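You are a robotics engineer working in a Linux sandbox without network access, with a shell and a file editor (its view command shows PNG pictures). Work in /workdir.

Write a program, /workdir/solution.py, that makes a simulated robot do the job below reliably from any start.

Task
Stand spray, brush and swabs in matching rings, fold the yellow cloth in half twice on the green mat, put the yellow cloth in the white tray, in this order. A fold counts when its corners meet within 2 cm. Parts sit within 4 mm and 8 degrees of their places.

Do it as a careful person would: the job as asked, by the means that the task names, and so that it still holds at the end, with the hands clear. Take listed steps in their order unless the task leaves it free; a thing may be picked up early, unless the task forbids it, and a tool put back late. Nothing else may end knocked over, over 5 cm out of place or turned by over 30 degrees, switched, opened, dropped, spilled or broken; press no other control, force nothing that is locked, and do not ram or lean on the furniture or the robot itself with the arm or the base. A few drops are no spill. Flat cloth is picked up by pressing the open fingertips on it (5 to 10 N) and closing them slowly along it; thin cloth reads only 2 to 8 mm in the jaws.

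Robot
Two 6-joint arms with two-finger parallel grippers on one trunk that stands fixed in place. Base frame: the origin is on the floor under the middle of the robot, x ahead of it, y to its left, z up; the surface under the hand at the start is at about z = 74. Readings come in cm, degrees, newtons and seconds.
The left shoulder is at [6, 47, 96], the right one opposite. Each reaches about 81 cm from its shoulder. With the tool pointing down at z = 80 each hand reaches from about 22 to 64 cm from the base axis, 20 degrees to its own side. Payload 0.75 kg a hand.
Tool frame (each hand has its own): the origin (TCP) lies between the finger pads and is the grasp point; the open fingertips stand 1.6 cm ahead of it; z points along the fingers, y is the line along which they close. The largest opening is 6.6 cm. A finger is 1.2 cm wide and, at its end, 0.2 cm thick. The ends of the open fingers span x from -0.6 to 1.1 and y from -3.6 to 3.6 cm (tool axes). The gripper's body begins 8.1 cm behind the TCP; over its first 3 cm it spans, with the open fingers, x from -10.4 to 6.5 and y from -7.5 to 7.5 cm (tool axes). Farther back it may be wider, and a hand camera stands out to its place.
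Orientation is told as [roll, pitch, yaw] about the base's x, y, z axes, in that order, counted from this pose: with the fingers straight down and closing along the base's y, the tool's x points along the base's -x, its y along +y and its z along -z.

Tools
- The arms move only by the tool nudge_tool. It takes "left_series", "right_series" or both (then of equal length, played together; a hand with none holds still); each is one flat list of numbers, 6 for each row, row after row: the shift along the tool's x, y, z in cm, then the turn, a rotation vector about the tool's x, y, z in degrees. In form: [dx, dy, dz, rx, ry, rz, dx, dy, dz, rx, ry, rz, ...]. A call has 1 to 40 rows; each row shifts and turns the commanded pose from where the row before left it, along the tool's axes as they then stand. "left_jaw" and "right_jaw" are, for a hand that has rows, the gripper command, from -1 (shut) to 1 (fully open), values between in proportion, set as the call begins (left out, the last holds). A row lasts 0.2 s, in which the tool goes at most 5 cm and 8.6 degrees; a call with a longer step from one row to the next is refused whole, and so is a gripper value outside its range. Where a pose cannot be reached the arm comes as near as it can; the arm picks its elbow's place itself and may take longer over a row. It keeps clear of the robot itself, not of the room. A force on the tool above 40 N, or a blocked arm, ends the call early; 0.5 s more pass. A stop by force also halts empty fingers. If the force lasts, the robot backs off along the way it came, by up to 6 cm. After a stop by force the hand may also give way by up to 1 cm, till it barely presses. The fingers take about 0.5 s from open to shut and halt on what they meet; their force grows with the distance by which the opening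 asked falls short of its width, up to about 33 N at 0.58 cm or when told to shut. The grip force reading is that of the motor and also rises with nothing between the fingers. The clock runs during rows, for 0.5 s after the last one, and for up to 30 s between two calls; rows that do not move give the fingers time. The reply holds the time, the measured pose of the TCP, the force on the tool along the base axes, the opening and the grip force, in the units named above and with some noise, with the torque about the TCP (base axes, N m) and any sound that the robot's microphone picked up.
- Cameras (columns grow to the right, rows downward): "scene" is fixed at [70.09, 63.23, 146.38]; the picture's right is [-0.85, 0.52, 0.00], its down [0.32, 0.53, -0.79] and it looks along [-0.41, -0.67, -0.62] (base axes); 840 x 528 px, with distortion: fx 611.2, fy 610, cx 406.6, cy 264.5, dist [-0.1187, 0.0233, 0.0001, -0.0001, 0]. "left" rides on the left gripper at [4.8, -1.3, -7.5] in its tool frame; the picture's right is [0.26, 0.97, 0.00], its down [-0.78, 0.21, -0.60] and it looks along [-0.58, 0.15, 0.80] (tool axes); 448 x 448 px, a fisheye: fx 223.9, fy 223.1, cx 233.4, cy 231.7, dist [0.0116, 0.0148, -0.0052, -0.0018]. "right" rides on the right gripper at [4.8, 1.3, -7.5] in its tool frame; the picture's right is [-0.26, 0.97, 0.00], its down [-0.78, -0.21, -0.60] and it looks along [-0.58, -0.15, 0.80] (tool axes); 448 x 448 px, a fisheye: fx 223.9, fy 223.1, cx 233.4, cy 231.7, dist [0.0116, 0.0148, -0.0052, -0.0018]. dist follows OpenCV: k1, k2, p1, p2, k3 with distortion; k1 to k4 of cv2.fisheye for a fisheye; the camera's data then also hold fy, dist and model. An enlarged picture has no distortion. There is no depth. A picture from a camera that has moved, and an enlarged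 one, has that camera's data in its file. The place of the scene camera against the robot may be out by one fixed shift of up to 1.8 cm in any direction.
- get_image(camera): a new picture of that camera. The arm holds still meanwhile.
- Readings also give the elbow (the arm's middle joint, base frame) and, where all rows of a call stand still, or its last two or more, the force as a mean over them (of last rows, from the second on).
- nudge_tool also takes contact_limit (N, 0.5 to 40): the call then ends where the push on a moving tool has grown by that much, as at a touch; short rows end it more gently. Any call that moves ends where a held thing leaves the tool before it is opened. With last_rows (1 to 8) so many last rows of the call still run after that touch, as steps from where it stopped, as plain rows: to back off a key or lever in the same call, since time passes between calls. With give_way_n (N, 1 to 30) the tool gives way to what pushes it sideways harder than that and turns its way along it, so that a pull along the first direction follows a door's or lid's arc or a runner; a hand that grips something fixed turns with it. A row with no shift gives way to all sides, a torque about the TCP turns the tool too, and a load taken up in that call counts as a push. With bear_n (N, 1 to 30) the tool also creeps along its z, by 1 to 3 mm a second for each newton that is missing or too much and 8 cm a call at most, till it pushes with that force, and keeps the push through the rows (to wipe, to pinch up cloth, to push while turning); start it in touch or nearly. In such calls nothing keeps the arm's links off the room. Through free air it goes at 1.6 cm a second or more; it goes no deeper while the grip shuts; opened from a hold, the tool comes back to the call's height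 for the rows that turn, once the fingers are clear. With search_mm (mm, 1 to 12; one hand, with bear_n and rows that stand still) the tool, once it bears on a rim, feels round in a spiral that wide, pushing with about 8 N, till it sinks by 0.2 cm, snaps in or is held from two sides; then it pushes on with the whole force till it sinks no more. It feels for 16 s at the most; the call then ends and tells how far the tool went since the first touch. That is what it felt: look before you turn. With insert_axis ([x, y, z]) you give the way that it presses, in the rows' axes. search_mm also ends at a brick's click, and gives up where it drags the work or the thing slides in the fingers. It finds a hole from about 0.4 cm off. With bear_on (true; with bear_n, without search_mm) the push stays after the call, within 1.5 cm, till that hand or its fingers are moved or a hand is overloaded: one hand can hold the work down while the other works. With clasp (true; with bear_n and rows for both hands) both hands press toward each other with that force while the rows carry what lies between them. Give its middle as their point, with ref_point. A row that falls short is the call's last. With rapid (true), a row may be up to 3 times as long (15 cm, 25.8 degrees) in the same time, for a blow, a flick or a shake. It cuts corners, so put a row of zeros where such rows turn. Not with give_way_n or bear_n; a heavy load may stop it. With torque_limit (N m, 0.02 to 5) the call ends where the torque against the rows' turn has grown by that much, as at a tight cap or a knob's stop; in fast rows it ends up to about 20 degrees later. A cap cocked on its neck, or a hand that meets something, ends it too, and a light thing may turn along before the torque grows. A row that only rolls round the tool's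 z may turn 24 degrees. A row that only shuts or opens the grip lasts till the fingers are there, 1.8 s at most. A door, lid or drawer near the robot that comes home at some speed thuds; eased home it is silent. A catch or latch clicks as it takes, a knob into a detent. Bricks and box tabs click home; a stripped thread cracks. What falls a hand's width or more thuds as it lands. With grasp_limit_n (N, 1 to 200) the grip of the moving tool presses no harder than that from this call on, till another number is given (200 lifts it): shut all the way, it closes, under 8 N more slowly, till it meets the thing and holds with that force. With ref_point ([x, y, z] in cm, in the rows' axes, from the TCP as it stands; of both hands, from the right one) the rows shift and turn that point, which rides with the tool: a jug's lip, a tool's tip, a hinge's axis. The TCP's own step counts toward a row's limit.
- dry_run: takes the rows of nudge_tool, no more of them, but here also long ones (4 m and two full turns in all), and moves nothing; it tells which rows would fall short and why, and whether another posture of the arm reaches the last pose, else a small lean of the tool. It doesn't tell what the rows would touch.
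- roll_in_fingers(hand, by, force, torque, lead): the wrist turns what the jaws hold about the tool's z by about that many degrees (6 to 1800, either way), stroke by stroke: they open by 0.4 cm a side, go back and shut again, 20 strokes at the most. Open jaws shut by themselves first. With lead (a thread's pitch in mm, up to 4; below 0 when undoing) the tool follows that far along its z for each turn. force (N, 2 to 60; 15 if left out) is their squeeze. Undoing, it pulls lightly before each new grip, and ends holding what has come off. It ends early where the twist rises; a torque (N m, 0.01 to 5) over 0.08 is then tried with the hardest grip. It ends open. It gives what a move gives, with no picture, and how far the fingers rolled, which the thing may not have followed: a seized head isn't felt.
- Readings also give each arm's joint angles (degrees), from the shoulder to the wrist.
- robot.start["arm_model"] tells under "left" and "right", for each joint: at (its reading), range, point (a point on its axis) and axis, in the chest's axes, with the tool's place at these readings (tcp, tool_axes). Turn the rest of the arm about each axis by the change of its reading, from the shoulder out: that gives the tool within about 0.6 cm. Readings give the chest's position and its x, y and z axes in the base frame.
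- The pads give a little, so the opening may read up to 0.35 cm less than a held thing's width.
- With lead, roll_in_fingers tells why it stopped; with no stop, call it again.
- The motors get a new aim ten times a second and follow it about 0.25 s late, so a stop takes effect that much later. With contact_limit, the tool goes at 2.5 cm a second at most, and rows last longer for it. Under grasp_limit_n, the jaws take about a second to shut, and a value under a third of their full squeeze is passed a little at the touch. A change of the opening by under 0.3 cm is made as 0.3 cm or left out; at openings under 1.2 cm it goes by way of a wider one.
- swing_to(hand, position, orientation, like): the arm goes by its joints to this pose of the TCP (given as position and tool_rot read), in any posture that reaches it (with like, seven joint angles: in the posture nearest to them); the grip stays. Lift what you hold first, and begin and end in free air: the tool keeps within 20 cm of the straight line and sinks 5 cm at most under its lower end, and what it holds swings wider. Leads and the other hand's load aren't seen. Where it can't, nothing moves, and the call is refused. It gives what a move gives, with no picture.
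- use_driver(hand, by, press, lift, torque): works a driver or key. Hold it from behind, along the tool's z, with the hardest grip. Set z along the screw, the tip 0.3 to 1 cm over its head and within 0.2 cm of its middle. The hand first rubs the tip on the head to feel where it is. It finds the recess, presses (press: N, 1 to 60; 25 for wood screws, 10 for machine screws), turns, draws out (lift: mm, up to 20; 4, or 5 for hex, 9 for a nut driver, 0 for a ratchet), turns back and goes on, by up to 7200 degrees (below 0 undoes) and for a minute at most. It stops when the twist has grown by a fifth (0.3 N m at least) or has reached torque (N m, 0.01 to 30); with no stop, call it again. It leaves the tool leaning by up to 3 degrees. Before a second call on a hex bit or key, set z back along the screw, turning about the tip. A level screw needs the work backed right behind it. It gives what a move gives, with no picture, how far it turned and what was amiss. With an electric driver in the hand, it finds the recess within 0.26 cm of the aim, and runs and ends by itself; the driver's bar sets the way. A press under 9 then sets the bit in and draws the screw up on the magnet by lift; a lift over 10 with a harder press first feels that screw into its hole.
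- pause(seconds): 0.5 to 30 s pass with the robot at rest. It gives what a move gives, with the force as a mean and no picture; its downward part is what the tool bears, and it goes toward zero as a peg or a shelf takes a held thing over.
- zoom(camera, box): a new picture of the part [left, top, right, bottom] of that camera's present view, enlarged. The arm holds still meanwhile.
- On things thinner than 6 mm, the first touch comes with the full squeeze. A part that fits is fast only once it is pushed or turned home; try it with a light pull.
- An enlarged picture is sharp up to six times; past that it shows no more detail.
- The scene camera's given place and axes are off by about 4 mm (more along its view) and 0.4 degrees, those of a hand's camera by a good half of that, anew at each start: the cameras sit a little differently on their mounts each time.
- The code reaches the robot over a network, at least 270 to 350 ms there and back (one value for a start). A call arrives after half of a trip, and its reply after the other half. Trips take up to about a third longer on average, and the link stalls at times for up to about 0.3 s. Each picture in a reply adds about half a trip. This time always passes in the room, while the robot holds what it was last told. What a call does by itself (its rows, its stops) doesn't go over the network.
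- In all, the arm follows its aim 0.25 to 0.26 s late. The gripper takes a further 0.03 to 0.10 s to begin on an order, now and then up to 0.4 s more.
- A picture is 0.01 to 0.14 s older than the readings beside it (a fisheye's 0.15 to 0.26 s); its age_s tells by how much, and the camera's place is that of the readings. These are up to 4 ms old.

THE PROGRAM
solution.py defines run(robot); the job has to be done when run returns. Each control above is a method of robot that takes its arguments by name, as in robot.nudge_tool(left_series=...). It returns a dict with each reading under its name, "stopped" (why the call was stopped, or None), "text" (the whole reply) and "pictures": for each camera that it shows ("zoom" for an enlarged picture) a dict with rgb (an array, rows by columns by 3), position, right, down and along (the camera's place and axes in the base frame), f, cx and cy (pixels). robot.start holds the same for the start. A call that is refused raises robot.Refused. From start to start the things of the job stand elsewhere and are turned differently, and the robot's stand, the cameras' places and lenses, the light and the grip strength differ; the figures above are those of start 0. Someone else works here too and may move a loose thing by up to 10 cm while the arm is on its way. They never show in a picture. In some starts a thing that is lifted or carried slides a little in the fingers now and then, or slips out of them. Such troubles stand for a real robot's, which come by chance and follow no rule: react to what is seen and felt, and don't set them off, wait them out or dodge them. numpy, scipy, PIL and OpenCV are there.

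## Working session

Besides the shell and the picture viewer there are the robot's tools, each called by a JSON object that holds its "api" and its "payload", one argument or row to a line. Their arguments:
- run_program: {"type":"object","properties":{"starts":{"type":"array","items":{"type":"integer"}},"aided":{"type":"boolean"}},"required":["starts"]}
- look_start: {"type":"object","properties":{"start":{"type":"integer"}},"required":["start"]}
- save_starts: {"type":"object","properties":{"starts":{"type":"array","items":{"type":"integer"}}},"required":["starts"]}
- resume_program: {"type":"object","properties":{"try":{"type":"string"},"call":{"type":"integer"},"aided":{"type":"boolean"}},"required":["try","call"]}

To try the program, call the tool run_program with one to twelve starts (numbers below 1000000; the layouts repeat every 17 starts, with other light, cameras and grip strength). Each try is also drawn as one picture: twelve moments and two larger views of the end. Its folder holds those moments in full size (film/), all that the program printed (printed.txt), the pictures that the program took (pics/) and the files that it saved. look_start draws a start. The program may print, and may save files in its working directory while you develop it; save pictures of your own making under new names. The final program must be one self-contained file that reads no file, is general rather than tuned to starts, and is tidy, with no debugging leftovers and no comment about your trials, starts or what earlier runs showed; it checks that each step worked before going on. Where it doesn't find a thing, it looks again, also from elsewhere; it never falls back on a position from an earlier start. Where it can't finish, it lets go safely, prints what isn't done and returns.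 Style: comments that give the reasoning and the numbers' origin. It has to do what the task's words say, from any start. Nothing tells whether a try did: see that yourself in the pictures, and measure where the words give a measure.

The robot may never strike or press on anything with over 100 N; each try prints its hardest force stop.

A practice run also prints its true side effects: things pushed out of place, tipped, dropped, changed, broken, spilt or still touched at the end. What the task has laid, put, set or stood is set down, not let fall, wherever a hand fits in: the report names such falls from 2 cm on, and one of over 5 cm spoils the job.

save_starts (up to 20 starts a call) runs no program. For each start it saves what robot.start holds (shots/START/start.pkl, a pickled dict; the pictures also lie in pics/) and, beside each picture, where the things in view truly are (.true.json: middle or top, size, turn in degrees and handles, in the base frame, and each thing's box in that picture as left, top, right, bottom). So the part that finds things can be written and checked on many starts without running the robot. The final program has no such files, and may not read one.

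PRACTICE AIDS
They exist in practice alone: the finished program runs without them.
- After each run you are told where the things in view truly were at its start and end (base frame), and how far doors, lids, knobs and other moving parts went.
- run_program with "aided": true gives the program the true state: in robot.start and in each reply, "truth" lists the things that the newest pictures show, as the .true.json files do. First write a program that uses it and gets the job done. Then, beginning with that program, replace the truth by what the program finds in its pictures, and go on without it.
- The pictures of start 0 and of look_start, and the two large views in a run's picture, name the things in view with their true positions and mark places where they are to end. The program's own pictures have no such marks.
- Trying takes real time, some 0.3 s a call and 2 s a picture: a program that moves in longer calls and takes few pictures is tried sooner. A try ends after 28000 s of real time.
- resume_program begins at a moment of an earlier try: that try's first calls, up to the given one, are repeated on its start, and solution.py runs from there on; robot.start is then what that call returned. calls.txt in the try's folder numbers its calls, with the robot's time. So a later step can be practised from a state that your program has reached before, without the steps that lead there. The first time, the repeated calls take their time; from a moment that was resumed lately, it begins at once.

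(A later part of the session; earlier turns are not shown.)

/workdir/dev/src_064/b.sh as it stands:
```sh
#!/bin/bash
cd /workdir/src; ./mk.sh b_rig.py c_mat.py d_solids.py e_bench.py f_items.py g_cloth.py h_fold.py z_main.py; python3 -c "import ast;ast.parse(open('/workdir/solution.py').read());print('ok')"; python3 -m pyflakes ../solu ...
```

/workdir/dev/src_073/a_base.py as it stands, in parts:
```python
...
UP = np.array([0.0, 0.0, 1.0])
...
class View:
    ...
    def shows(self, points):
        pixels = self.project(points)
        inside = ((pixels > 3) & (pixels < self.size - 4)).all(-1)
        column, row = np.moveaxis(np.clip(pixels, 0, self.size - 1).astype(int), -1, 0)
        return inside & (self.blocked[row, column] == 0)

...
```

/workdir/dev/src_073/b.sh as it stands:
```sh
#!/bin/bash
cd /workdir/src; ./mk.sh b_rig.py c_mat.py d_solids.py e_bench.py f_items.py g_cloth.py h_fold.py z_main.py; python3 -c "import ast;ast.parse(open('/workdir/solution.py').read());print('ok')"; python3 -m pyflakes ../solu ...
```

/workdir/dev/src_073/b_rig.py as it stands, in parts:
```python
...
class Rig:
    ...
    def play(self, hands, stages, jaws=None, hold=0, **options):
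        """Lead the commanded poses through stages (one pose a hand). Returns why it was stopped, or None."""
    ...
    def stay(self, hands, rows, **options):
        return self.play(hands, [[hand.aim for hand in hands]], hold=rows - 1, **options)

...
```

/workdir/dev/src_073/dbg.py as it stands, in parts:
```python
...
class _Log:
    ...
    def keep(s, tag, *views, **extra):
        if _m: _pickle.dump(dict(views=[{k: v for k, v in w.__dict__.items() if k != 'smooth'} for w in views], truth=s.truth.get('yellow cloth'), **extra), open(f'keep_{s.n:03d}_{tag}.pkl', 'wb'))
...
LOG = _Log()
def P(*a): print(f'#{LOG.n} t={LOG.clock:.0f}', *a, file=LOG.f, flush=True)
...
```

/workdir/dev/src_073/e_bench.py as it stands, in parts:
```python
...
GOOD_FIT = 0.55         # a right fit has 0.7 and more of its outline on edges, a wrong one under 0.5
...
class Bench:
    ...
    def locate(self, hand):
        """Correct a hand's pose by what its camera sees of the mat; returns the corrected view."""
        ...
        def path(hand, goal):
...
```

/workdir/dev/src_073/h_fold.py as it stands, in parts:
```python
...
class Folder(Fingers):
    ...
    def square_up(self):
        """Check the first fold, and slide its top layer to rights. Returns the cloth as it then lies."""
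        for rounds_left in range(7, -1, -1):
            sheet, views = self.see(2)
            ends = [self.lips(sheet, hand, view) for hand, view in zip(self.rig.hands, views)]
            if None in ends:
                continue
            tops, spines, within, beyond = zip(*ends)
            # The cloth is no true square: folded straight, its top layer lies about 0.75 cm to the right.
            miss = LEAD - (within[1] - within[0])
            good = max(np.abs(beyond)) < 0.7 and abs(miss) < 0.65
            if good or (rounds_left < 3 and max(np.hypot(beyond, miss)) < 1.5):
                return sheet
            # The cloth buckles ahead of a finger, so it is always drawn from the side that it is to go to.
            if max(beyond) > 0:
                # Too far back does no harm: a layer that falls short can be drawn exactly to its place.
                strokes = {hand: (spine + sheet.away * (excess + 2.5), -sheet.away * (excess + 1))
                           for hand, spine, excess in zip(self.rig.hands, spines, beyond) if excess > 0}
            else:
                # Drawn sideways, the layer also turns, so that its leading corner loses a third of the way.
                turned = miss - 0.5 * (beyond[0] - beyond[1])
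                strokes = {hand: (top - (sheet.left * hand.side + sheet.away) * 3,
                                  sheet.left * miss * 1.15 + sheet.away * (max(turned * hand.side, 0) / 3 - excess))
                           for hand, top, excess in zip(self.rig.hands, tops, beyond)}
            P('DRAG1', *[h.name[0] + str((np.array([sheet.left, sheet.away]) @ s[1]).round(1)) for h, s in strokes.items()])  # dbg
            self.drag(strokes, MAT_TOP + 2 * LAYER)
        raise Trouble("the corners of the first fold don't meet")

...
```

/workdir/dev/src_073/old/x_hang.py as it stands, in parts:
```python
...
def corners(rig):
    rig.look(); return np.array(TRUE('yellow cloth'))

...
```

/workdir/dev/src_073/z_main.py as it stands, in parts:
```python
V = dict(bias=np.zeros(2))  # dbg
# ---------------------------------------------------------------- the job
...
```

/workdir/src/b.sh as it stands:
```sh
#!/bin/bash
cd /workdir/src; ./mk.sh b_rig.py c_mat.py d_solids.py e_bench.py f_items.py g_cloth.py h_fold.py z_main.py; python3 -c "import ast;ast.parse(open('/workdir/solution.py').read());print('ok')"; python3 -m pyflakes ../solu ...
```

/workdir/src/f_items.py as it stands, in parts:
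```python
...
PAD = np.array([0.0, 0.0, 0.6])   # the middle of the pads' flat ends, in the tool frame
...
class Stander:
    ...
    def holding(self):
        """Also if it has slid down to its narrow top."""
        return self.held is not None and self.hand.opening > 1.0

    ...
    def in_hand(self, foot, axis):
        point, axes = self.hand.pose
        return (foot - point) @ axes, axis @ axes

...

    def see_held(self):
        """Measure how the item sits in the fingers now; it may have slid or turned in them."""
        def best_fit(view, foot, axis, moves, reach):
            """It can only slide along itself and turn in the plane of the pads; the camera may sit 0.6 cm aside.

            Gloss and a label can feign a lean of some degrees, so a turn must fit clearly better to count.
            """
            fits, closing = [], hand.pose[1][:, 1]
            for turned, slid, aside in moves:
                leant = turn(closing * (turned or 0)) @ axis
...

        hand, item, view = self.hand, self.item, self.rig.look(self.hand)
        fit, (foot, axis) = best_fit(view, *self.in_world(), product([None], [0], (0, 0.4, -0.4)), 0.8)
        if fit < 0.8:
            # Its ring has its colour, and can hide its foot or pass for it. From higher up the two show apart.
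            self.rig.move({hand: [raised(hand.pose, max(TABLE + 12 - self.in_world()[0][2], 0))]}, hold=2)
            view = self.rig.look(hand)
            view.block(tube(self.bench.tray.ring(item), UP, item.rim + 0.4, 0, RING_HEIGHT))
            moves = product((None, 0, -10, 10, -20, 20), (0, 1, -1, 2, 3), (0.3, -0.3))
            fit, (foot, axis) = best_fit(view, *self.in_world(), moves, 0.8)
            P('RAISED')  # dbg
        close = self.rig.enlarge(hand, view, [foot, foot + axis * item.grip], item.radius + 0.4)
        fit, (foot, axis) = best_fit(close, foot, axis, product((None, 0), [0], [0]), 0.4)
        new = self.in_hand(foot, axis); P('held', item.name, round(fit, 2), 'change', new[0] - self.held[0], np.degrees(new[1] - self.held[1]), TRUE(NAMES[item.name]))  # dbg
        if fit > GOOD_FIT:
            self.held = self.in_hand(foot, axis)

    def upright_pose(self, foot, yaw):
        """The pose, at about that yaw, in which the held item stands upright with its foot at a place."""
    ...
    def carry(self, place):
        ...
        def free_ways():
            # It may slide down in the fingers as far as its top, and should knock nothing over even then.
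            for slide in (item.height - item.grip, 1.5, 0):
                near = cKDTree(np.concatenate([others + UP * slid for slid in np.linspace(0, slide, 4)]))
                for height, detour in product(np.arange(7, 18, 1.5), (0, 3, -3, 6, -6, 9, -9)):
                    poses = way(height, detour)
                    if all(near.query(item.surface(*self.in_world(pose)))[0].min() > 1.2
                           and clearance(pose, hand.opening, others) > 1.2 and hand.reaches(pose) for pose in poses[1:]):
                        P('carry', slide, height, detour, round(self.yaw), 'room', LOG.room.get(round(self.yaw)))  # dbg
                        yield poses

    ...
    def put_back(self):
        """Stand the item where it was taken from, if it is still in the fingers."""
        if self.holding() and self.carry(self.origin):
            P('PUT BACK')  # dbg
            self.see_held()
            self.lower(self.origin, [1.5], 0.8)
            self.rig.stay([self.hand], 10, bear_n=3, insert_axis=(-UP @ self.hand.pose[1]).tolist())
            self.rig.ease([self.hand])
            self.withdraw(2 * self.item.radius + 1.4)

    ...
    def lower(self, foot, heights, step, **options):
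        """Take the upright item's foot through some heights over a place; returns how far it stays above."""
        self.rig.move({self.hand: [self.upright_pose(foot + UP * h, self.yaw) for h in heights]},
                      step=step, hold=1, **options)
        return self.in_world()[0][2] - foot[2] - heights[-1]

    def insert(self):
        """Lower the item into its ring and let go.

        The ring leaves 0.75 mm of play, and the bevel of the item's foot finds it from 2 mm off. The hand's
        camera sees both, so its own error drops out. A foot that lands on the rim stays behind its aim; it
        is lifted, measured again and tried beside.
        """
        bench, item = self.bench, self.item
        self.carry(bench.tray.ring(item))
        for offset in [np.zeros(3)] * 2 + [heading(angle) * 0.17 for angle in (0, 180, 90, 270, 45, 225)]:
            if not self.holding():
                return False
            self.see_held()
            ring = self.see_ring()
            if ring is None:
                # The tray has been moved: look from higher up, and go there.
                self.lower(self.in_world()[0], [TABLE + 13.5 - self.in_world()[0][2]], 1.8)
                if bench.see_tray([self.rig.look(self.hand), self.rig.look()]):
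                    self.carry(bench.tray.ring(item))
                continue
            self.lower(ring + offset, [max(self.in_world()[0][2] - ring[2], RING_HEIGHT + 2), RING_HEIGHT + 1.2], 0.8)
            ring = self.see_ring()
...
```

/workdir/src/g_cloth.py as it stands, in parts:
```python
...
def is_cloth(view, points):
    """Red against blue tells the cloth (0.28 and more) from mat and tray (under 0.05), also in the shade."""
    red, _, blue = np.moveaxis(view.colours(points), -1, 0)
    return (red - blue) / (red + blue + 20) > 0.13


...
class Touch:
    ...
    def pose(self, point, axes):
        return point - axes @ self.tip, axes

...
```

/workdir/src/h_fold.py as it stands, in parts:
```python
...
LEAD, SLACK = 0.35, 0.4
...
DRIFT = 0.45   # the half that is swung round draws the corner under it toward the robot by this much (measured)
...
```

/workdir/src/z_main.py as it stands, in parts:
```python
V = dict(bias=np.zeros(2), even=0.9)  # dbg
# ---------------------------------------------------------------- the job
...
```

```bash
cd /workdir/src; cat h_fold.py
```

```text
def CORNERS(rig, look=True):  # dbg
    if look and LOG.truth: rig.look()  # dbg
    return np.array(TRUE('yellow cloth')) if LOG.truth else np.zeros((4, 3))  # dbg
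def STACK(rig, tag, a, look=True):  # dbg
    k = CORNERS(rig, look)[[0, 3, 2, 1]]; d = (k - k[0]) @ np.array([a, np.cross(a, UP), UP]).T  # dbg
    P(tag, 'a', d[1:, 0].round(1), 'b', d[1:, 1].round(1), 'z', d[2:, 2].round(1), 'max %.1f' % max(length(p - q) for p in k for q in k), 'c0', k[0]); return d  # dbg
# ---------------------------------------------------------------- folding the cloth and putting it away

HALF_CLOTH = 16.15   # the cloth is 32.3 cm square
MEET = 2.0           # the task's measure for the corners of a fold
# The first nip is made this far beyond the middle line. The top layer then ends short, where its corners
# show against the bottom layer and it can be drawn exactly to its place; a long one would hide it.
OFF_MIDDLE = 1.8
NIP = 4.4            # from 3.8 cm apart the fingers may raise no ridge, from 5 cm one beside their middle
# The first fold's top layer is aimed LEAD to the left, and SLACK short at its right end. Drawn any farther, it
# would turn the spine up there, and the pinch for the second fold could miss the inner layer.
LEAD, SLACK = 0.35, 0.4
INNER = 1.0    # the inner layer takes the shorter way round the second crease, and ends so far beyond the outer one
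DRIFT = 0.45   # the half that is swung round draws the corner under it toward the robot by this much (measured)
SWING_END = MAT_TOP + 3.3   # the tips' height at the end of the second fold: over the ridge that the first nip left


class Folder(Fingers):
    def see(self, layers):
        """The cloth's outline, from both hands' cameras and the scene camera, nearer or higher if need be."""
        bench, rig = self.bench, self.rig
        for ahead, height in ((-5 if layers > 1 else -11, 20), (-14, 28), (2, 24)):
            bench.travel({hand: hand.within_reach((bench.mat.middle + [ahead, 15 * hand.side, height], tool_axes(0)))
                          for hand in rig.hands}, jaws={hand: 0 for hand in rig.hands}, step=4.0)
            views = [bench.locate(hand) for hand in rig.hands] + [rig.look()]
            outline = cloth_outline(views, bench.mat, MAT_TOP + layers * LAYER)
            if outline is not None:
                LOG.keep('see', *views); P('SEE', layers, Sheet(outline).size, Sheet(outline).middle[:2], round(bearing(Sheet(outline).away), 1))  # dbg
                return Sheet(outline), views
        raise Trouble("the yellow cloth was not found")

    def watch(self, hand, corner, side):
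        """Post a hand's camera over a far corner and a little outside it, from where the layers' edges show."""
        self.bench.travel({hand: hand.within_reach((corner + [5, 6 * side, 16], tool_axes(0)))},
                          jaws={hand: 0}, step=4.0)
        return self.bench.locate(hand)

    # ---- The first fold. The far corners lie at the end of the arms' reach, so the cloth is taken by its
    # middle line instead: it hangs in two halves, and is laid down toward the robot.

    def nip_stance(self, hand, corners, rim):
        """The stance across the middle of a side edge, as near to that edge as the things in the tray allow."""
        along = unit(corners[1] - corners[0])
        out, middle = np.cross(UP, along) * hand.side, corners.mean(0)
        # The ridge rises in the right place from 0.35 cm on the near side to 0.7 cm on the far side (measured).
        middle = middle + along * (OFF_MIDDLE + 0.15)
        middle = middle + along * V['bias'][int(hand.side < 0)]  # dbg
        for inset in np.arange(1.3, 5, 0.3):
            spot = middle + out * ((rim - middle) @ out - inset) - along * NIP / 2
            t = Touch(hand, at_height(spot, MAT_TOP + LAYER), along, -90 * hand.side, 8)   # the task's 5 to 10 N
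            room = clearance(t.pose(t.middle(NIP), t.axes), NIP, self.bench.obstacles())
            if room > 1.3:
                break
        P('  stance', hand.name, round(inset, 1), round(room, 1), t.lean)  # dbg
        return t

    def nip(self, sheet, hands):
        """Nip the cloth at the side edges of some hands. Returns the touches that hold it."""
        sides = [[0, 3] if hand.side > 0 else [1, 2] for hand in hands]
        rims = [sheet.rim(sheet.corners[side].mean(0), sheet.left * hand.side) for hand, side in zip(hands, sides)]
        views = self.hover(list(map(self.nip_stance, hands, sheet.corners[sides, :], rims)), NIP, 7.0, shut=True)
        touches = []
        for hand, side, rim, view in zip(hands, sides, rims, views):
            corners = [outermost(view, sheet.corners[k], sum(sheet.normals[k]), 2.0) for k in side]
            LOG.keep('hover1_' + hand.name, view)  # dbg
            rim = rim_in(view, rim, sheet.left * hand.side, 1.5)
            if rim is None or corners[0] is None or corners[1] is None:   # the cloth isn't where it was seen
                P('UNSEEN', hand.name, rim, corners)  # dbg
                return []
            touches.append(self.nip_stance(hand, np.array(corners) - tips_error(view, hand.pose), rim))
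        self.press(touches, NIP)
        self.gather(touches)
        self.lift(touches, 1.5)
        for t in touches: P('NIP', t.hand.name, NIP, round(V['bias'][int(t.hand.side < 0)] + t.miss, 2), t.hand.opening)  # dbg
        return [t for t in touches if t.holds]

    def take_by_the_middle(self):
        """The touches of the left and the right hand. One that has caught the cloth waits while the other tries again."""
        held = []
        for _ in range(6):
            if not held:
                sheet, _ = self.see(1)
            held += self.nip(sheet, [hand for hand in self.rig.hands if hand not in hands_of(held)])
            V['bias'] = V['bias'] * 0  # dbg
            if len(held) == 2:
                return sorted(held, key=lambda t: -t.hand.side)
        raise Trouble("the cloth could not be picked up by its middle")

    def first_fold(self):
        mat = self.bench.mat
        touches = self.take_by_the_middle()
        away, left = heading(mat.yaw), heading(mat.yaw + 90)
        start = {t: t.point for t in touches}
        middle, span = sum(start.values()) / 2, level(start[touches[0]] - start[touches[1]])
        yaw = wrap(bearing(left) - bearing(span))
        # The tips come down 1.5 cm within the mat's near edge, where a finger still clears the tray's corner,
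        # and as far to the right as the mat allows: there the right hand can follow all of the second fold.
        laid = mat.middle - away * 19.3 - left * np.clip(mat.middle[1] - 1, 0, 2.3) + UP * 0.6
        # The longer half hangs 15.5 cm below the tips. Setting out 5 cm beyond that draws both halves out straight.
        hung = laid + away * (15.5 + 5.0) + UP * (15.5 + 2)

        def lifted(t, share):
            return at_height(start[t], start[t][2] + share * (hung - start[t])[2]), t.axes

        def carried(t, share):
            rotation = turn(UP * yaw * share)
            point = middle + (hung - middle) * share + rotation @ span * t.hand.side / 2
            return at_height(point, hung[2]), rotation @ t.axes

        def lowered(t, share):
            point = hung + level(laid - hung) * share + UP * (laid - hung)[2] * share ** 1.4
            return point + left * length(span) / 2 * t.hand.side, turn(UP * yaw) @ t.axes

        self.follow(touches, lifted, np.linspace(0.2, 1, 5))
        self.follow(touches, carried, np.linspace(0.2, 1, 5), 1.5)
        self.follow(touches, lowered, np.linspace(0, 1, 13)[1:])
        P('LAID', [t.hand.opening for t in touches])  # dbg
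        self.let_go(touches)

    def lips(self, sheet, hand, wide):
        """The top corner at a hand's end of the first fold, and the spine there. None if the corner doesn't show.

        Also returns how far that corner lies within the outline's side, and how far beyond the bottom layer.
        """
        out, away, corner = sheet.left * hand.side, sheet.away, sheet.corners[3 if hand.side > 0 else 2]
        close = self.rig.enlarge(hand, self.watch(hand, corner, hand.side), [corner - out - away * 2.5], 7)
        top = top_corner(close, corner - away * 1.5, out, away)
        LOG.image(close.rgb, 'lip'); LOG.keep('lip_' + hand.name, close, corner=corner, out=out, away=away)  # dbg
        if top is None:
            P('  lips', hand.name, None)  # dbg
            return None

        def rim(view, point, way):
            seen = rim_in(view, sheet.rim(point, way), way, 1.5)
            return sheet.rim(point, way) if seen is None else seen

        within, short = ((rim(close, top - other * 2, way) - top) @ way for way, other in ((out, away), (away, out)))
        # A top layer that is too long hides the bottom one, but it makes the fold wider by half of its excess.
        # The nip's ridge takes up some 1.3 cm of that excess, and a width within 0.5 cm of right tells nothing.
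        lip, spine = (rim(wide, corner - out * 3.5 - away * 8, way) for way in (away, -away))
        excess = 2 * ((lip - spine) @ away - HALF_CLOTH - 0.1)   # the crease bulges by 0.1 cm
        c = CORNERS(self.rig); k = 3 if hand.side > 0 else 2; P('  lips', hand.name, (np.array([sheet.left, sheet.away]) @ (c[k] - c[3 - k])).round(1), np.round([within, short, excess, 2 * ((top - spine) @ away - HALF_CLOTH)], 1))  # dbg
        if hand.side < 0 and short < 1.0 and excess < -1.2:   # a spine that is turned up makes the fold look narrow
            P('STANDS')  # dbg
            return top, spine, within, 0.7
        return top, spine, within, SLACK * (hand.side < 0) - short if short > 0.45 else (excess + 1.3) * (excess > 1.0)

    def square_up(self):
        """Check the first fold, and slide its top layer to rights. Returns the cloth as it then lies."""
        for rounds_left in range(7, -1, -1):
            sheet, views = self.see(2)
            ends = [self.lips(sheet, hand, view) for hand, view in zip(self.rig.hands, views)]
            if None in ends:
                continue
            tops, spines, within, beyond = zip(*ends)
            # The cloth is no true square: folded straight, its top layer lies about 0.75 cm to the right.
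            miss = LEAD - (within[1] - within[0])
            good = max(np.abs(beyond)) < 0.7 and abs(miss) < 0.65
            if good or (rounds_left < 3 and max(np.hypot(beyond, miss)) < 1.5):
                return sheet
            # The cloth buckles ahead of a finger, so it is always drawn from the side that it is to go to.
            if max(beyond) > 0.1:
                # Too far back does no harm: a layer that falls short can be drawn exactly to its place.
                strokes = {hand: (spine + sheet.away * (excess + 2.5), -sheet.away * (excess + 1))
                           for hand, spine, excess in zip(self.rig.hands, spines, beyond) if excess > 0.1}
            else:
                # Drawn sideways, the layer also turns, so that its leading corner loses a third of the way.
                turned = miss - 0.5 * (beyond[0] - beyond[1])
                strokes = {hand: (top - (sheet.left * hand.side + sheet.away) * 3,
                                  sheet.left * miss * 1.15 + sheet.away * (max(turned * hand.side, 0) / 3 - excess))
                           for hand, top, excess in zip(self.rig.hands, tops, beyond)}
            P('DRAG1', *[h.name[0] + str((np.array([sheet.left, sheet.away]) @ s[1]).round(1)) for h, s in strokes.items()])  # dbg
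            self.drag(strokes, MAT_TOP + 2 * LAYER)
        raise Trouble("the corners of the first fold don't meet")

    # ---- The second fold. The right hand takes the right end of the spine, where it gets both layers. It
    # turns that corner over along a diagonal, and then swings it round to the left end of the spine, so that
    # the crease rolls on to the middle line and the free corners follow, drawn out flat.

    def pinch(self, hand, find_rim, rim, out, layers, depth, roll, force):
        """Pinch all layers at a folded edge: one fingertip pins them, the other sweeps in over the mat.

        Returns the touch; None if the edge isn't where it was seen, or wasn't caught.
        """
        z = MAT_TOP + layers * LAYER * 0.8
        opening = (depth + 1.2) / np.cos(np.radians(roll))   # the outer tip lands 1.2 cm beside the cloth
        t = Touch(hand, at_height(rim - out * depth, z), out, 0, force, roll)
        view, = self.hover([t], opening)
        seen = find_rim(view)
        LOG.keep('hover_' + hand.name, view); P('  rim', None if seen is None else (seen - rim)[:2])  # dbg
        if seen is None:
            return None
        t.spot = at_height(seen - out * depth, z)
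        self.press([t], opening)
        self.sweep([t], opening)
        self.lift([t], 1.0)
        P('PINCHED', t.lean, hand.opening, 'd %.1f' % ((seen - t.spot) @ out))  # dbg
        return t if t.holds else None

    def second_fold(self):
        rig = self.rig
        for _ in range(4):
            sheet = self.square_up()
            a, b = sheet.left, sheet.away
            spine = sheet.rim(sheet.middle, -b)
            left_end, right_end = (spine + a * ((sheet.rim(spine + b * 4, way) - spine) @ a) for way in (a, -a))
            out = -unit(a + b)

            def corner(view):
                """Where the two edges cross, less the 0.5 cm by which the cloth is rounded off there."""
                side, near = rim_in(view, right_end + b * 3.5, -a, 2.5), rim_in(view, right_end + a * 3.5, -b, 2.5)
                return None if side is None or near is None else side + b * ((near - side) @ b) - out * 0.5

            whole = self.watch(rig.left, sheet.corners[3], 1)
            bottom = outermost(rig.enlarge(rig.left, whole, [sheet.corners[3]], 6), sheet.corners[3], a + b, 2.0)
            c0 = CORNERS(rig)  # dbg
            # A steep roll gets the outer finger under the corner, so that it doesn't draw the bottom layer in.
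            t = bottom is not None and self.pinch(rig.right, corner, right_end - out * 0.5, out, 2, 1.8, 32, 4)
            c = CORNERS(rig) - c0; P('SHEAR', (1.8, 2, 32, 4), (np.array([a, b]) @ c[1]).round(1), (np.array([a, b]) @ c[2]).round(1), (np.array([a, b]) @ (c0[2] - c0[1])).round(1))  # dbg
            if t:
                break
        else:
            raise Trouble("the cloth could not be gripped for the second fold")

        self.steer(t, self.swing(t, level(left_end + right_end) / 2, a, b), whole, bottom, a, b)
        if not t.holds:
            raise Trouble("the cloth slipped out of the fingers in the second fold")
        self.shift([t], UP * (MAT_TOP + 1.8 - t.point[2]), 0.5)
        self.let_go([t])
        self.bench.park(rig.right)
        self.even_up(rig.left, bottom, a, b, MEET - 0.5)   # the way to the tray may add 0.3 cm

    def swing(self, t, hinge, a, b):
        """Turn the gripped corner over and swing it round the middle of the spine. Returns the hand's last axes."""
        grip, low, high = level(t.spot), t.point[2], MAT_TOP + 2.3   # the tips keep the pinched corner over the cloth

        def image(angle):
            """The grip mirrored in a crease at an angle to the middle line, with slack at first and a pull at last."""
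            normal = turn(-UP * angle) @ a
            return grip + normal * (2 * (hinge - grip) @ normal + np.interp(angle, [0, 45], [0.8, -1.0]))

        def over(t, x):
            share = (1 - np.cos(np.pi * x)) / 2
            height = low + (high - low) * share + 6 * np.sin(np.pi * x)
            return grip + (image(45) - grip) * share + UP * height, t.rolled(t.roll * (1 - share), share)

        def swung(t, angle):
            height = high + (SWING_END - high) * smooth_step((20 - angle) / 14)
            return image(angle) + UP * height, turn(UP * (90 - 2 * angle)) @ t.rolled(0, 1)

        # The top half lands up to 4 degrees ahead of the hand, and can be drawn on but not pushed back.
        self.follow([t], over, np.linspace(0.05, 1, 20))
        self.follow([t], swung, np.linspace(43, 5.5, 20))
        return swung(t, 5.5)[1]

    def steer(self, t, axes, whole, bottom, a, b):
        """Draw the held half on till its corners lie on the bottom one, as the left hand's camera shows them."""
        skew = 0
        for _ in range(8):
            corners = self.stack_corners(self.rig.left, whole, bottom - a, a, b)
            if corners is None:
                break
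            top, leftmost, farthest = (corner - bottom for corner in corners)
            # A pinch that took more of the outer layer lets the inner one peep out at the far side. That one
            # can't be moved afterwards but the top one can, so then it is the inner corner that is placed.
            if farthest @ b > 0.25:
                skew = (farthest - top) @ b
            further = max(skew - 0.5, 0)
            # The two upper corners are to lie on either side of the two lower ones, of which one has drifted.
            inner = leftmost @ a if leftmost @ a > 0.35 else top @ a + max(INNER - further, 0)
            short, beyond = -(top @ a + inner) / 2, top @ b + further + DRIFT
            P('  top', np.round([top @ a, top @ b, leftmost @ a, skew], 1))  # dbg
            if short < 0.5 and abs(beyond) < 0.5:
                break
            # The corner goes up to 1.6 times as far as the hand. The top half pivots at the crease's far
            # end: what the corner lies too far away, a turn takes back.
            short, beyond = np.clip(short, 0, 3), np.clip(beyond, -2, 2)
            axes = turn(-UP * np.degrees(0.6 * beyond / HALF_CLOTH)) @ axes
            goal = at_height(t.point + 0.6 * (a * short - (a + b) * beyond), SWING_END)
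            self.rig.move({t.hand: [t.within_reach(goal, axes)]}, step=0.5, hold=1)

    def stack_corners(self, hand, whole, guess, a, b):
        """Of the twice folded cloth's corners, the top one and those farthest out along a and b; or None."""
        for guess in (guess, guess - a * 4 + b * 2):   # the second is where a top half ends that lags
            close = self.rig.enlarge(hand, whole, [guess], 6.5)
            top = top_corner(close, guess, a, b)
            LOG.keep('top', close, bottom=guess + a); LOG.image(close.rgb, 'top'); STACK(self.rig, 'TOP', a)  # dbg
            if top is not None:
                outer = [outermost(close, top + way * 2.5, way + (a + b), 5.0) for way in (a, b)]
                if outer[0] is not None and outer[1] is not None:
                    return top, *outer
        return None

    def even_up(self, hand, corner, a, b, enough):
        """Check that the four corners meet, and draw the top one out if it falls short of the others."""
        apart = lag = np.inf
        for attempt in range(5):
            whole = self.watch(hand, corner + (a + b) * (attempt / 2 if apart == np.inf else 0), 1)
            corners = self.stack_corners(hand, whole, corner - a, a, b)
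            if corners is None:
                continue
            top, *outer = corners
            way = max((other - top for other in outer), key=length)
            before, lag = lag, length(way) - 0.15   # an edge's shadow begins that far within it
            apart = max(lag, length(outer[0] - outer[1]))
            P('EVEN', np.round([way @ a, way @ b, apart], 1))  # dbg
            # Once the crease has no slack left, a stroke takes the lower layers along, and does no good.
            if lag < enough or lag > before - 0.3 or attempt == 4:
                break
            self.drag({hand: (top - (a + b) * 2.7, unit(way) * (lag - 0.8))}, corner[2] + 2 * LAYER)
        if apart > MEET + 0.2:
            raise Trouble("the four corners of the cloth were not seen to meet")

    # ---- Into the tray. A folded cloth that hangs falls open, so it is drawn by its last fold, which holds
    # all four layers: along the mat, over the tray's wall and down into the well.

    def put_in_tray(self):
        bench, rig, hand = self.bench, self.rig, self.rig.right
        # A steep roll gets the outer finger under the stack, so that no layer is drawn in more than the others.
        # If that catches nothing, the grip goes deeper and flatter.
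        for depth, roll, force in ((1.3, 40, 4), (1.6, 30, 5), (2.0, 20, 6), (2.4, 12, 7), (2.9, 10, 7)):
            sheet, _ = self.see(4)
            if np.abs(sheet.size - HALF_CLOTH).max() > 4:   # the corners' 2 cm, and the creases' bulges
                raise Trouble("the cloth doesn't lie folded into a quarter")
            bench.park(rig.left)
            bench.find_tray()
            out, extent = -sheet.left, (sheet.outline - sheet.middle) @ sheet.away
            rim = sheet.rim(sheet.middle + sheet.away * (extent.max() + extent.min()) / 2, out)
            t = self.pinch(hand, lambda view: rim_in(view, rim, out, 2.0), rim, out, 4, depth, roll, force)
            if t is None:
                continue
            STACK(rig, 'GRIPPED', -out)  # dbg
            self.draw_in(t)
            self.let_go([t])
            a, b = heading(bench.tray.yaw + 90), heading(bench.tray.yaw)
            STACK(rig, 'TRAY', a)  # dbg
            if LOG.truth: P('well', (np.array(LOG.truth['yellow cloth']['centre']) - bench.tray.well)[:2], 'top', LOG.truth['yellow cloth']['top_z'], 'tray moved', (np.array(TRUE('white tray')[0]) - bench.tray.middle)[:2])  # dbg
            if self.lies_in_well():
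                corner = at_height(bench.tray.well + (a + b) * HALF_CLOTH / 2, TRAY_FLOOR + 2 * LAYER)
                if 'even' in V: return self.even_up(hand, corner, a, b, V['even'])  # dbg
                return self.even_up(hand, corner, a, b, MEET - 0.35)
        raise Trouble("the folded cloth could not be laid in the tray")

    def draw_in(self, t):
        tray = self.bench.tray
        onward = heading(tray.yaw - 90)
        end = at_height(tray.well + onward * 6.4, TRAY_FLOOR + 1.0)   # half the folded cloth, less what is gripped
        # The cloth trails its grip like a cart whose axle lies 11 cm behind. That point is led along a smooth
        # curve; the hand keeps ahead of it along the tangent. The last 16 cm, over the well, are straight.
        trail, straight, landing = 11, 16, 5
        first, last = level(t.spot - t.out * trail), level(end - onward * (trail + straight))
        third = length(last - first) / 3
        knots = np.array([first, first + t.out * third, last - onward * third, last])

        def axes(way, share):
            """The roll goes over to -12 degrees, which keeps the outer finger off the tray's far wall."""
            return turn(UP * wrap(bearing(way) - bearing(t.out))) @ t.rolled(t.roll * (1 - share) - 12 * share, share)

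        def drawn(t, x):
            weights = np.array([(1 - x) ** 2, 2 * x * (1 - x), x * x])
            way = unit(weights @ np.diff(knots, axis=0))
            point = weights @ (knots[:3] + x * np.diff(knots, axis=0))
            return at_height(point + way * trail, MAT_TOP + 3 + 4 * smooth_step(x / 0.9)), axes(way, x)

        def landed(t, rest):
            share = max(1 - rest / landing, 0)
            return end - onward * rest + UP * (MAT_TOP + 7 - end[2]) * (1 - share ** 1.4), axes(onward, 1)

        self.follow([t], drawn, np.linspace(0, 1, 17), 1.0)
        self.follow([t], landed, np.arange(straight)[::-1], 1.2)

    def lies_in_well(self):
        """Whether the middle of the well is covered, and no cloth hangs out over its walls."""
        bench, hand, tray = self.bench, self.rig.right, self.bench.tray
        bench.travel({hand: (at_height(tray.well, TABLE + 20), tool_axes(0))}, jaws={hand: 0})
        views = [bench.locate(hand), self.rig.look()]
        grid = table_grid(tray.well, WELL_SIZE / 2 + 3, 0.5)
        off_middle = np.abs((grid - tray.well) @ turn(UP * tray.yaw))[:, :2].max(1)
        shares = []
        for points in (grid[off_middle < 6] + UP, grid[off_middle > WELL_SIZE / 2 + 1.5] + UP * 2):
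            shown = np.array([view.shows(points) for view in views])
            yellow = np.array([is_yellow(view.colours(points)) for view in views])
            shares.append((yellow & shown).any(0).mean())
        P('IN WELL', np.round(shares, 2)); LOG.keep('well', *views, well=tray.well, yaw=tray.yaw)  # dbg
        return shares[0] > 0.8 and shares[1] < 0.03
```

```bash
cd /workdir/src; cp -r ../src ../dev/src_075; cat > /tmp/e.py <<'EOF'
import sys
sys.path.insert(0,'../dev'); from ed import sub
sub('z_main.py', "V = dict(bias=np.zeros(2), even=0.9)", "V = dict(bias=np.zeros(2))")
# 2: STANDS tuning
sub('h_fold.py', "LEAD, SLACK = 0.35, 0.4", "LEAD, SLACK = 0.25, 0.4")
sub('h_fold.py', "return top, spine, within, 0.7", "return top, spine, within, 0.1")
sub('h_fold.py', "good = max(np.abs(beyond)) < 0.7 and abs(miss) < 0.65", "good = -0.7 < min(beyond) and max(beyond) <= 0 and abs(miss) < 0.65")
sub('h_fold.py', "if max(beyond) > 0.1:", "if max(beyond) > 0:")
sub('h_fold.py', "spines, beyond) if excess > 0.1}", "spines, beyond) if excess > 0}")
# 1: floating corner
sub('h_fold.py', """            short, beyond = -(top @ a + inner) / 2, top @ b + further + DRIFT
            P('  top', np.round([top @ a, top @ b, leftmost @ a, skew], 1))  # dbg
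""", """            short, beyond = -(top @ a + inner) / 2, top @ b + further + DRIFT
            # A corner that floats reaches farther once it is let down (measured: 0.8 cm from a height of 2).
            height = self.floating(t.hand, whole, corners[0] - (a + b) * 0.5)
            short -= 0.2 * height ** 2
            P('  top', np.round([top @ a, top @ b, leftmost @ a, skew], 1), 'float', round(height, 1))  # dbg
""")
sub('h_fold.py', """    def stack_corners(self, hand, whole, guess, a, b):""", """    def floating(self, hand, above, spot):
        \"\"\"How high the cloth stands over a spot that is seen from above, as a hand's camera shows it from the side.\"\"\"
        view, heights = self.bench.locate(hand), np.arange(0, 4, 0.1)
        points = spot + np.outer(heights, (above.eye - spot) / (above.eye - spot)[2])
        LOG.keep('float', view, above, spot=spot)  # dbg
        return heights[is_cloth(view, points) & view.shows(points)].max(initial=0)

    def stack_corners(self, hand, whole, guess, a, b):""")
EOF
python3 /tmp/e.py; cat ../dev/s7.py; python3 ../dev/s7.py 073 074 075 2>&1 | tail -30
```

```text
import glob,re,sys,pickle,numpy as np
from scipy.spatial.transform import Rotation
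for r in sys.argv[1:]:
  for d in sorted(glob.glob(f'runs/{r}_start*'),key=lambda d:int(d.split('start')[1])):
    T=open(d+'/out.txt').read().split('GRIPPED')[0]; arr=lambda s:np.array(s.split(),float)
    m=list(re.finditer(r'#(\d+) \S+ TOP a \[([^\]]*)\] b \[([^\]]*)\] z \[([^\]]*)\].*c0 \[([^\]]*)\]\n.* top \[([^\]]*)\]',T))
    if not m: continue
    e=re.search(r'TOP a \[([^\]]*)\] b \[([^\]]*)\] z \[([^\]]*)\]',T[m[-1].end():])
    if not e: continue
    a,b,z,c0,t=[arr(m[-1][k]) for k in range(2,7)]; A,B=arr(e[1]),arr(e[2])
    C=[c for c in pickle.load(open(d+'/log.pkl','rb'))['calls'] if c['n']<=int(m[-1][1])][-1]['right']; p,R=C['read']
    pl=re.findall(r'PINCHED (\S+) (\S+) d (\S+)',T)[-1]
    print(d[5:8],d[-3:],'pinch',*pl,'z0 %.1f z %.1f %.1f'%(arr(m[0][4])[1],*z),'meas-true %.1f %.1f'%(t[0]-a[2],t[1]-b[2]),'release c2 %4.1f %4.1f c1 %4.1f %4.1f'%(A[1]-a[1],B[1]-b[1],A[2]-a[2],B[2]-b[2]),'lean %.0f'%np.degrees(np.arccos(-R[2,2])),'tip',((p+1.6*R[:,2])-c0+[16,0,0]).round(1))
```

```bash
cd /workdir; python3 dev/s7.py 073 074 075 2>&1 | tail -30; grep -n -E "fits|held|RAISED|carry|ENTER|HOME|text" runs/075_start100055/out.txt | cut -c1-200 | head -30
```

```text
073 039 pinch 0 0.39 1.5 z0 1.1 z 1.0 1.0 meas-true -0.3 0.2 release c2  0.1  0.1 c1  0.0  0.2 lean 34 tip [ 3.3 -4.2  3.1]
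073 040 pinch 0 0.31 1.3 z0 1.5 z 0.5 1.1 meas-true -0.1 0.1 release c2  0.0  0.1 c1  0.0  0.2 lean 35 tip [ 2.1 -3.2  3.9]
073 041 pinch 0 0.35 1.4 z0 0.2 z 0.4 0.4 meas-true -0.1 0.1 release c2  0.2  0.0 c1  0.2  0.0 lean 35 tip [ 2.  -3.6  3.1]
073 042 pinch 0 0.19 1.1 z0 0.6 z 0.9 0.7 meas-true -0.1 0.1 release c2  0.4  0.0 c1  0.4  0.0 lean 36 tip [ 3.5 -3.5  2.9]
073 043 pinch 0 0.4 1.4 z0 0.1 z 0.4 0.4 meas-true -0.2 0.2 release c2  0.2  0.0 c1  0.1  0.0 lean 17 tip [ 2.2 -2.9  3.3]
073 044 pinch 0 0.32 1.7 z0 0.8 z 0.5 0.5 meas-true -0.2 0.0 release c2  0.0  0.0 c1 -0.1  0.0 lean 31 tip [ 2.4 -4.7  2.3]
073 045 pinch 0 0.32 1.5 z0 1.2 z 1.7 1.2 meas-true -0.4 0.1 release c2  0.3  0.0 c1  0.0  0.1 lean 36 tip [ 2.2 -3.   2.5]
073 046 pinch 0 0.34 1.5 z0 1.2 z 1.0 0.9 meas-true -0.3 0.1 release c2  0.1  0.0 c1  0.1  0.1 lean 35 tip [ 3.2 -3.6  3. ]
073 047 pinch 0 0.63 1.4 z0 0.2 z 0.3 0.5 meas-true -0.2 0.0 release c2  0.0  0.0 c1  0.1 -0.1 lean 15 tip [ 2.7 -3.3  3.1]
073 048 pinch 0 0.36 1.4 z0 0.8 z 0.8 0.8 meas-true -0.3 0.2 release c2  0.0  0.1 c1 -0.1  0.2 lean 35 tip [ 2.9 -3.8  2.3]
073 049 pinch 0 0.36 1.4 z0 0.6 z 0.5 0.6 meas-true -0.1 0.0 release c2  0.1  0.0 c1  0.0  0.0 lean 24 tip [ 2.6 -3.1  2.5]
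073 050 pinch 0 0.82 1.5 z0 0.6 z 0.5 0.9 meas-true -0.1 0.0 release c2  0.0  0.1 c1  0.0  0.1 lean 14 tip [ 2.1 -3.5  3.1]
074 040 pinch 0 0.29 1.5 z0 1.4 z 1.4 1.3 meas-true -1.0 0.0 release c2  0.3  0.4 c1 -0.1  0.5 lean 41 tip [ 4.8 -2.5  3.7]
074 049 pinch -20 0.22 2.1 z0 0.4 z 0.4 0.4 meas-true -0.3 -0.4 release c2  0.1 -0.2 c1  0.0  0.0 lean 23 tip [ 1.9 -3.7  2.8]
074 050 pinch 0 0.3 1.5 z0 0.5 z 0.2 0.6 meas-true -0.6 0.3 release c2  0.2 -0.1 c1  0.1  0.1 lean 16 tip [ 3.1 -2.9  3.5]
075 049 pinch 0 0.34 1.5 z0 2.4 z 2.3 2.0 meas-true -0.6 0.0 release c2  0.5  0.1 c1  0.3  0.2 lean 24 tip [ 2.  -2.8  3. ]
075 051 pinch 0 0.31 1.6 z0 1.7 z 2.0 1.6 meas-true -0.4 0.1 release c2  0.4  0.1 c1  0.1  0.1 lean 32 tip [ 0.4 -2.8  2.5]
075 052 pinch 0 0.3 1.5 z0 0.9 z 1.0 0.9 meas-true -0.3 -0.0 release c2  0.0  0.1 c1  0.0  0.0 lean 35 tip [ 1.3 -3.5  2.4]
075 053 pinch 0 0.33 1.5 z0 0.3 z 0.3 0.5 meas-true -0.2 -0.1 release c2  0.1  0.0 c1  0.1 -0.1 lean 34 tip [ 1.4 -4.   3.4]
075 054 pinch -32 0.18 1.8 z0 2.0 z 3.8 2.9 meas-true -0.7 0.1 release c2  1.6  0.1 c1  0.8  0.1 lean 35 tip [-0.3 -2.4  3.2]
075 055 pinch 0 0.38 1.5 z0 0.9 z 0.9 0.9 meas-true -0.3 0.2 release c2  0.0  0.0 c1  0.0  0.1 lean 35 tip [ 3.1 -4.   2.2]
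075 056 pinch 0 0.32 1.3 z0 1.2 z 1.2 1.0 meas-true 0.1 0.4 release c2  0.3  0.0 c1  0.2  0.0 lean 34 tip [ 1.5 -3.4  4.1]
075 057 pinch 0 0.85 1.5 z0 0.3 z 0.3 0.5 meas-true -0.1 0.1 release c2  0.0  0.0 c1  0.0  0.1 lean 35 tip [ 1.4 -4.2  3.6]
15:#16 t=23 carry 5.199999999999999 11.5 0 52 room 4.0
16:#18 t=27   fits [0.37 0.33 0.13] 3
17:#20 t=29   fits [0.38 0.11 0.45 0.23 0.36 0.21] 60
18:#20 t=29 RAISED
19:#21 t=29   fits [0.28 0.27] 2
20:#21 t=29 held spray 0.28 change [1.96 0.29 2.38] [ 0.05 -0.16 -0.04] ([51.4, -19.0, 85.9], 4)
26:#27 t=44    text: stopped in row 27 (right hand): the force on the tool passed its limit at 40 N (the readings are from after the stop); the commanded pose is now the measured one ['stopped in row 
27:#27 t=44 ENTER spray [0. 0.] [1.58 0.35 5.93] [0.9, 0.7, 3.2]
28:#29 t=45   fits [0.28 0.26 0.29] 3
29:#31 t=48   fits [0.21 0.23 0.19 0.18 0.26 0.2 ] 60
30:#31 t=48 RAISED
31:#32 t=48   fits [0.46 0.37] 2
32:#32 t=48 held spray 0.46 change [1.29 0.45 3.47] [ 4.66 -4.62 -3.  ] ([50.6, -19.0, 88.4], 4)
38:#38 t=60 ENTER spray [0. 0.] [1.33 0.82 5.64] [2.6, 1.7, 27.2]
39:#40 t=62   fits [0.26 0.2  0.33] 3
40:#42 t=64   fits [0.26 0.34 0.35 0.41 0.2  0.31] 60
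41:#42 t=64 RAISED
42:#43 t=64   fits [0.52 0.35] 2
43:#43 t=64 held spray 0.52 change [1.87 0.29 2.62] [-0.19 -4.62  0.36] ([50.6, -19.7, 87.2], 9)
50:#49 t=78 ENTER spray [0.17 0.  ] [1.25 1.12 5.41] [-1.1, 3.0, 27.0]
51:#51 t=80   fits [0.44 0.12 0.44] 3
52:#53 t=83   fits [0.1  0.57 0.11 0.62 0.12 0.43] 59
53:#53 t=83 RAISED
54:#54 t=83   fits [0.84] 1
55:#54 t=83 held spray 0.84 change [ 3.6   0.8  -0.34] [-8.35 -3.81  7.94] ([49.8, -20.3, 88.1], 11)
60:#60 t=92 ENTER spray [-0.17  0.  ] [0.31 0.06 3.21] [0.8, 1.2, 7.0]
61:#62 t=94   fits [0.82] 1
62:#63 t=94   fits [0.92] 1
63:#63 t=94 held spray 0.92 change [ 0.32 -0.06  0.1 ] [-0.09  0.47  0.06] ([51.8, -18.8, 85.1], 1)
68:#69 t=101 ENTER spray [0.   0.17] [0.25 0.04 2.77] [0.3, 0.0, 2.8]
```

```bash
cd /workdir/src; cat > /tmp/e.py <<'EOF'
import sys
sys.path.insert(0,'../dev'); from ed import sub
sub('f_items.py', '''"""Measure how the item sits in the fingers now; it may have slid or turned in them."""''',
 '''"""Measure how the item sits in the fingers now; it may have slid or turned. Tells whether that worked."""''')
sub('f_items.py', """            moves = product((None, 0, -10, 10, -20, 20), (0, 1, -1, 2, 3), (0.3, -0.3))
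""", """            slides = 0, 1, -1, *np.arange(2, self.play() + 1)
            moves = product((None, 0, -10, 10, -20, 20), slides, (0.3, -0.3))
""")
sub('f_items.py', """        if fit > GOOD_FIT:
            self.held = self.in_hand(foot, axis)
""", """        if fit > GOOD_FIT:
            self.held = self.in_hand(foot, axis)
        return fit > GOOD_FIT
""")
sub('f_items.py', """    def see_held(self):""", """    def play(self):
        \"\"\"How far the held item could slide down before its top leaves the pads.\"\"\"
        return self.item.height - (PAD - self.held[0]) @ self.held[1]

    def see_held(self):""")
sub('f_items.py', "for slide in (item.height - item.grip, 1.5, 0):", "for slide in (self.play(), 1.5, 0):")
sub('f_items.py', """            self.see_held()
            self.lower(self.origin, [1.5], 0.8)
            self.rig.stay([self.hand], 10, bear_n=3, insert_axis=(-UP @ self.hand.pose[1]).tolist())
""", """            # The last of the way is felt, at 0.3 cm a row: all of its play, if it isn't known how the item sits.
            height = 1.5 if self.see_held() else 1.5 + self.play()
            self.lower(self.origin, [height], 0.8)
            self.rig.stay([self.hand], int(height / 0.3) + 5, bear_n=3, insert_axis=(-UP @ self.hand.pose[1]).tolist())
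""")
sub('f_items.py', """            if not self.holding():
                return False
            self.see_held()
""", """            if not (self.holding() and (self.see_held() or self.see_held())):
                return False
""")
EOF
python3 /tmp/e.py; sed -i 's/self\.play()/self.leeway()/g; s/def play(self):/def leeway(self):/; s/all of its play,/all of its leeway,/' f_items.py; ./b.sh; grep -h -E " held " ../runs/07[345]_*/out.txt | awk '{print $4, $5}' | sort | awk '{a[$1]=a[$1]" "$2} END{for(k in a) print k, a[k]}'
```

```text
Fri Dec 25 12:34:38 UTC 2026
ok
python3.13: No module named pyflakes
swabs  0.89 0.89 0.91 0.92 0.92 0.92 0.92 0.94 0.95 0.95 0.95 0.95 0.95 0.95 0.95 0.97 0.97 0.97 0.97 0.97 0.97 0.97 1.0 1.0 1.0 1.0 1.0 1.0
stopped  in
spray  0.28 0.46 0.52 0.73 0.8 0.82 0.84 0.84 0.84 0.84 0.87 0.89 0.89 0.89 0.89 0.92 0.92 0.92 0.92 0.92 0.92 0.92 0.92 0.92 0.92 0.94 0.94 0.95 0.95 0.95 0.95 0.95 0.95 0.95 0.95 0.95 0.95 0.97 0.97 0.97 0.97 0.97 0.97 0.97 1.0 1.0 1.0 1.0 1.0 1.0 1.0
brush  0.88 0.92 0.93 0.95 0.95 0.97 0.97 0.97 0.97 0.97 0.98 1.0 1.0 1.0 1.0 1.0 1.0 1.0 1.0 1.0 1.0 1.0 1.0 1.0
```

{"api": "run_program", "payload": {
  "starts": [100054,100055],
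  "aided": true
}}

```text
start 100054: the program ran to its end; ended at 404 s after 234 calls; force stops 0; side effects: none; picture: runs/076_start100054/film.png
truly, at the start (base frame, cm): screen spray middle [60.0, -22.8, 79.6], turned 149.0 degrees; dust brush middle [60.8, -35.2, 78.2], turned -93.0 degrees; swab tube middle [68.4, -33.7, 78.0], turned -13.0 degrees; yellow cloth middle [45.0, 10.9, 74.3], its own corners [[26.7, 25.9, 74.3], [30.1, -6.2, 74.3], [62.2, -3.5, 74.3], [58.8, 28.6, 74.3]], 100% lying open; green mat top [47.3, 8.0, 74.2], turned 90.0 degrees; white tray top [39.1, -25.0, 74.4], turned 90.0 degrees; battery cell middle [38.8, -43.0, 75.5], turned 90.0 degrees; battery cell middle [42.8, -43.0, 75.5], turned 90.0 degrees; battery cell middle [34.8, -43.0, 75.5], turned -90.0 degrees; battery cell middle [46.8, -43.0, 75.5], turned -90.0 degrees; cell rest middle [44.8, -43.0, 74.5], turned -90.0 degrees; battery cell middle [50.8, -43.0, 75.5], turned -90.0 degrees; white tray middle [41.8, -25.0, 75.7], turned -90.0 degrees; battery cell middle [54.8, -43.0, 75.5], turned 90.0 degrees; lower battery shell middle [44.8, -64.0, 74.6], turned -90.0 degrees; upper battery shell middle [56.3, -64.0, 74.7], turned -90.0 degrees
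truly, at the end (base frame, cm): screen spray middle [52.1, -18.7, 80.0], turned 156.0 degrees; dust brush middle [52.1, -25.3, 78.6], turned -59.0 degrees; swab tube middle [52.1, -31.4, 78.4], turned 18.0 degrees; yellow cloth middle [39.0, -24.9, 74.9], its own corners [[46.8, -17.4, 74.5], [46.8, -17.4, 74.9], [46.7, -16.4, 74.8], [46.2, -17.5, 74.7]], 27% lying open; green mat top [47.3, 8.0, 74.2], turned 90.0 degrees; white tray top [39.2, -25.0, 74.4], turned 90.0 degrees; white tray middle [41.9, -25.0, 75.7], turned -90.0 degrees; battery cell middle [34.8, -43.0, 75.5], turned -90.0 degrees; battery cell middle [38.8, -43.0, 75.5], turned 90.0 degrees; battery cell middle [42.8, -43.0, 75.5], turned 90.0 degrees; cell rest middle [44.8, -43.0, 74.5], turned -90.0 degrees; battery cell middle [46.8, -43.0, 75.5], turned -90.0 degrees; port board middle [48.8, 58.8, 75.6], turned -90.0 degrees; battery cell middle [50.8, -43.0, 75.5], turned -90.0 degrees; loudspeaker middle [54.7, 58.8, 75.7], turned -90.0 degrees; battery cell middle [54.8, -43.0, 75.5], turned 90.0 degrees
The job is done.

start 100055: the program ran to its end; ended at 326 s after 199 calls; force stops 0; side effects: none; picture: runs/076_start100055/film.png
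truly, at the start (base frame, cm): screen spray middle [68.1, -14.7, 79.6], turned 152.0 degrees; dust brush middle [72.3, -28.3, 78.2], turned -13.0 degrees; swab tube middle [62.2, -30.9, 78.0], turned -96.0 degrees; yellow cloth middle [45.4, 7.4, 74.3], its own corners [[27.6, 23.0, 74.3], [29.9, -9.2, 74.3], [62.2, -7.6, 74.3], [59.8, 24.7, 74.3]], 100% lying open; green mat top [47.3, 8.0, 74.2], turned 90.0 degrees; white tray top [39.1, -25.0, 74.4], turned 90.0 degrees; white tray middle [41.8, -25.0, 75.7], turned -90.0 degrees; battery cell middle [38.8, -43.0, 75.5], turned 90.0 degrees; battery cell middle [42.8, -43.0, 75.5], turned 90.0 degrees; battery cell middle [34.8, -43.0, 75.5], turned -90.0 degrees; battery cell middle [46.8, -43.0, 75.5], turned -90.0 degrees; cell rest middle [44.8, -43.0, 74.5], turned -90.0 degrees; battery cell middle [50.8, -43.0, 75.5], turned -90.0 degrees; battery cell middle [54.8, -43.0, 75.5], turned 90.0 degrees
truly, at the end (base frame, cm): screen spray middle [52.0, -18.6, 80.0], turned 170.0 degrees; dust brush middle [52.1, -25.3, 78.6], turned -1.0 degrees; swab tube middle [51.9, -31.5, 78.4], turned -73.0 degrees; yellow cloth middle [35.8, 15.5, 74.7], its own corners [[44.0, 22.8, 74.3], [43.2, 23.4, 74.7], [42.8, 24.6, 74.5], [43.3, 22.6, 74.5]], 27% lying open; green mat top [47.3, 8.0, 74.2], turned 90.0 degrees; white tray top [39.1, -25.0, 74.4], turned 90.0 degrees; white tray middle [41.8, -25.0, 75.7], turned -90.0 degrees; battery cell middle [34.8, -43.0, 75.5], turned -90.0 degrees; battery cell middle [38.8, -43.0, 75.5], turned 90.0 degrees; battery cell middle [42.8, -43.0, 75.5], turned 90.0 degrees; cell rest middle [44.8, -43.0, 74.5], turned -90.0 degrees; battery cell middle [46.8,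 -43.0, 75.5], turned -90.0 degrees; port board middle [48.8, 58.8, 75.6], turned -90.0 degrees; battery cell middle [50.8, -43.0, 75.5], turned -90.0 degrees; loudspeaker middle [54.7, 58.8, 75.7], turned -90.0 degrees; battery cell middle [54.8, -43.0, 75.5], turned 90.0 degrees
Stopped: the four corners of the cloth were not seen to meet. Not done: fold it in half again; put it in the tray.
```

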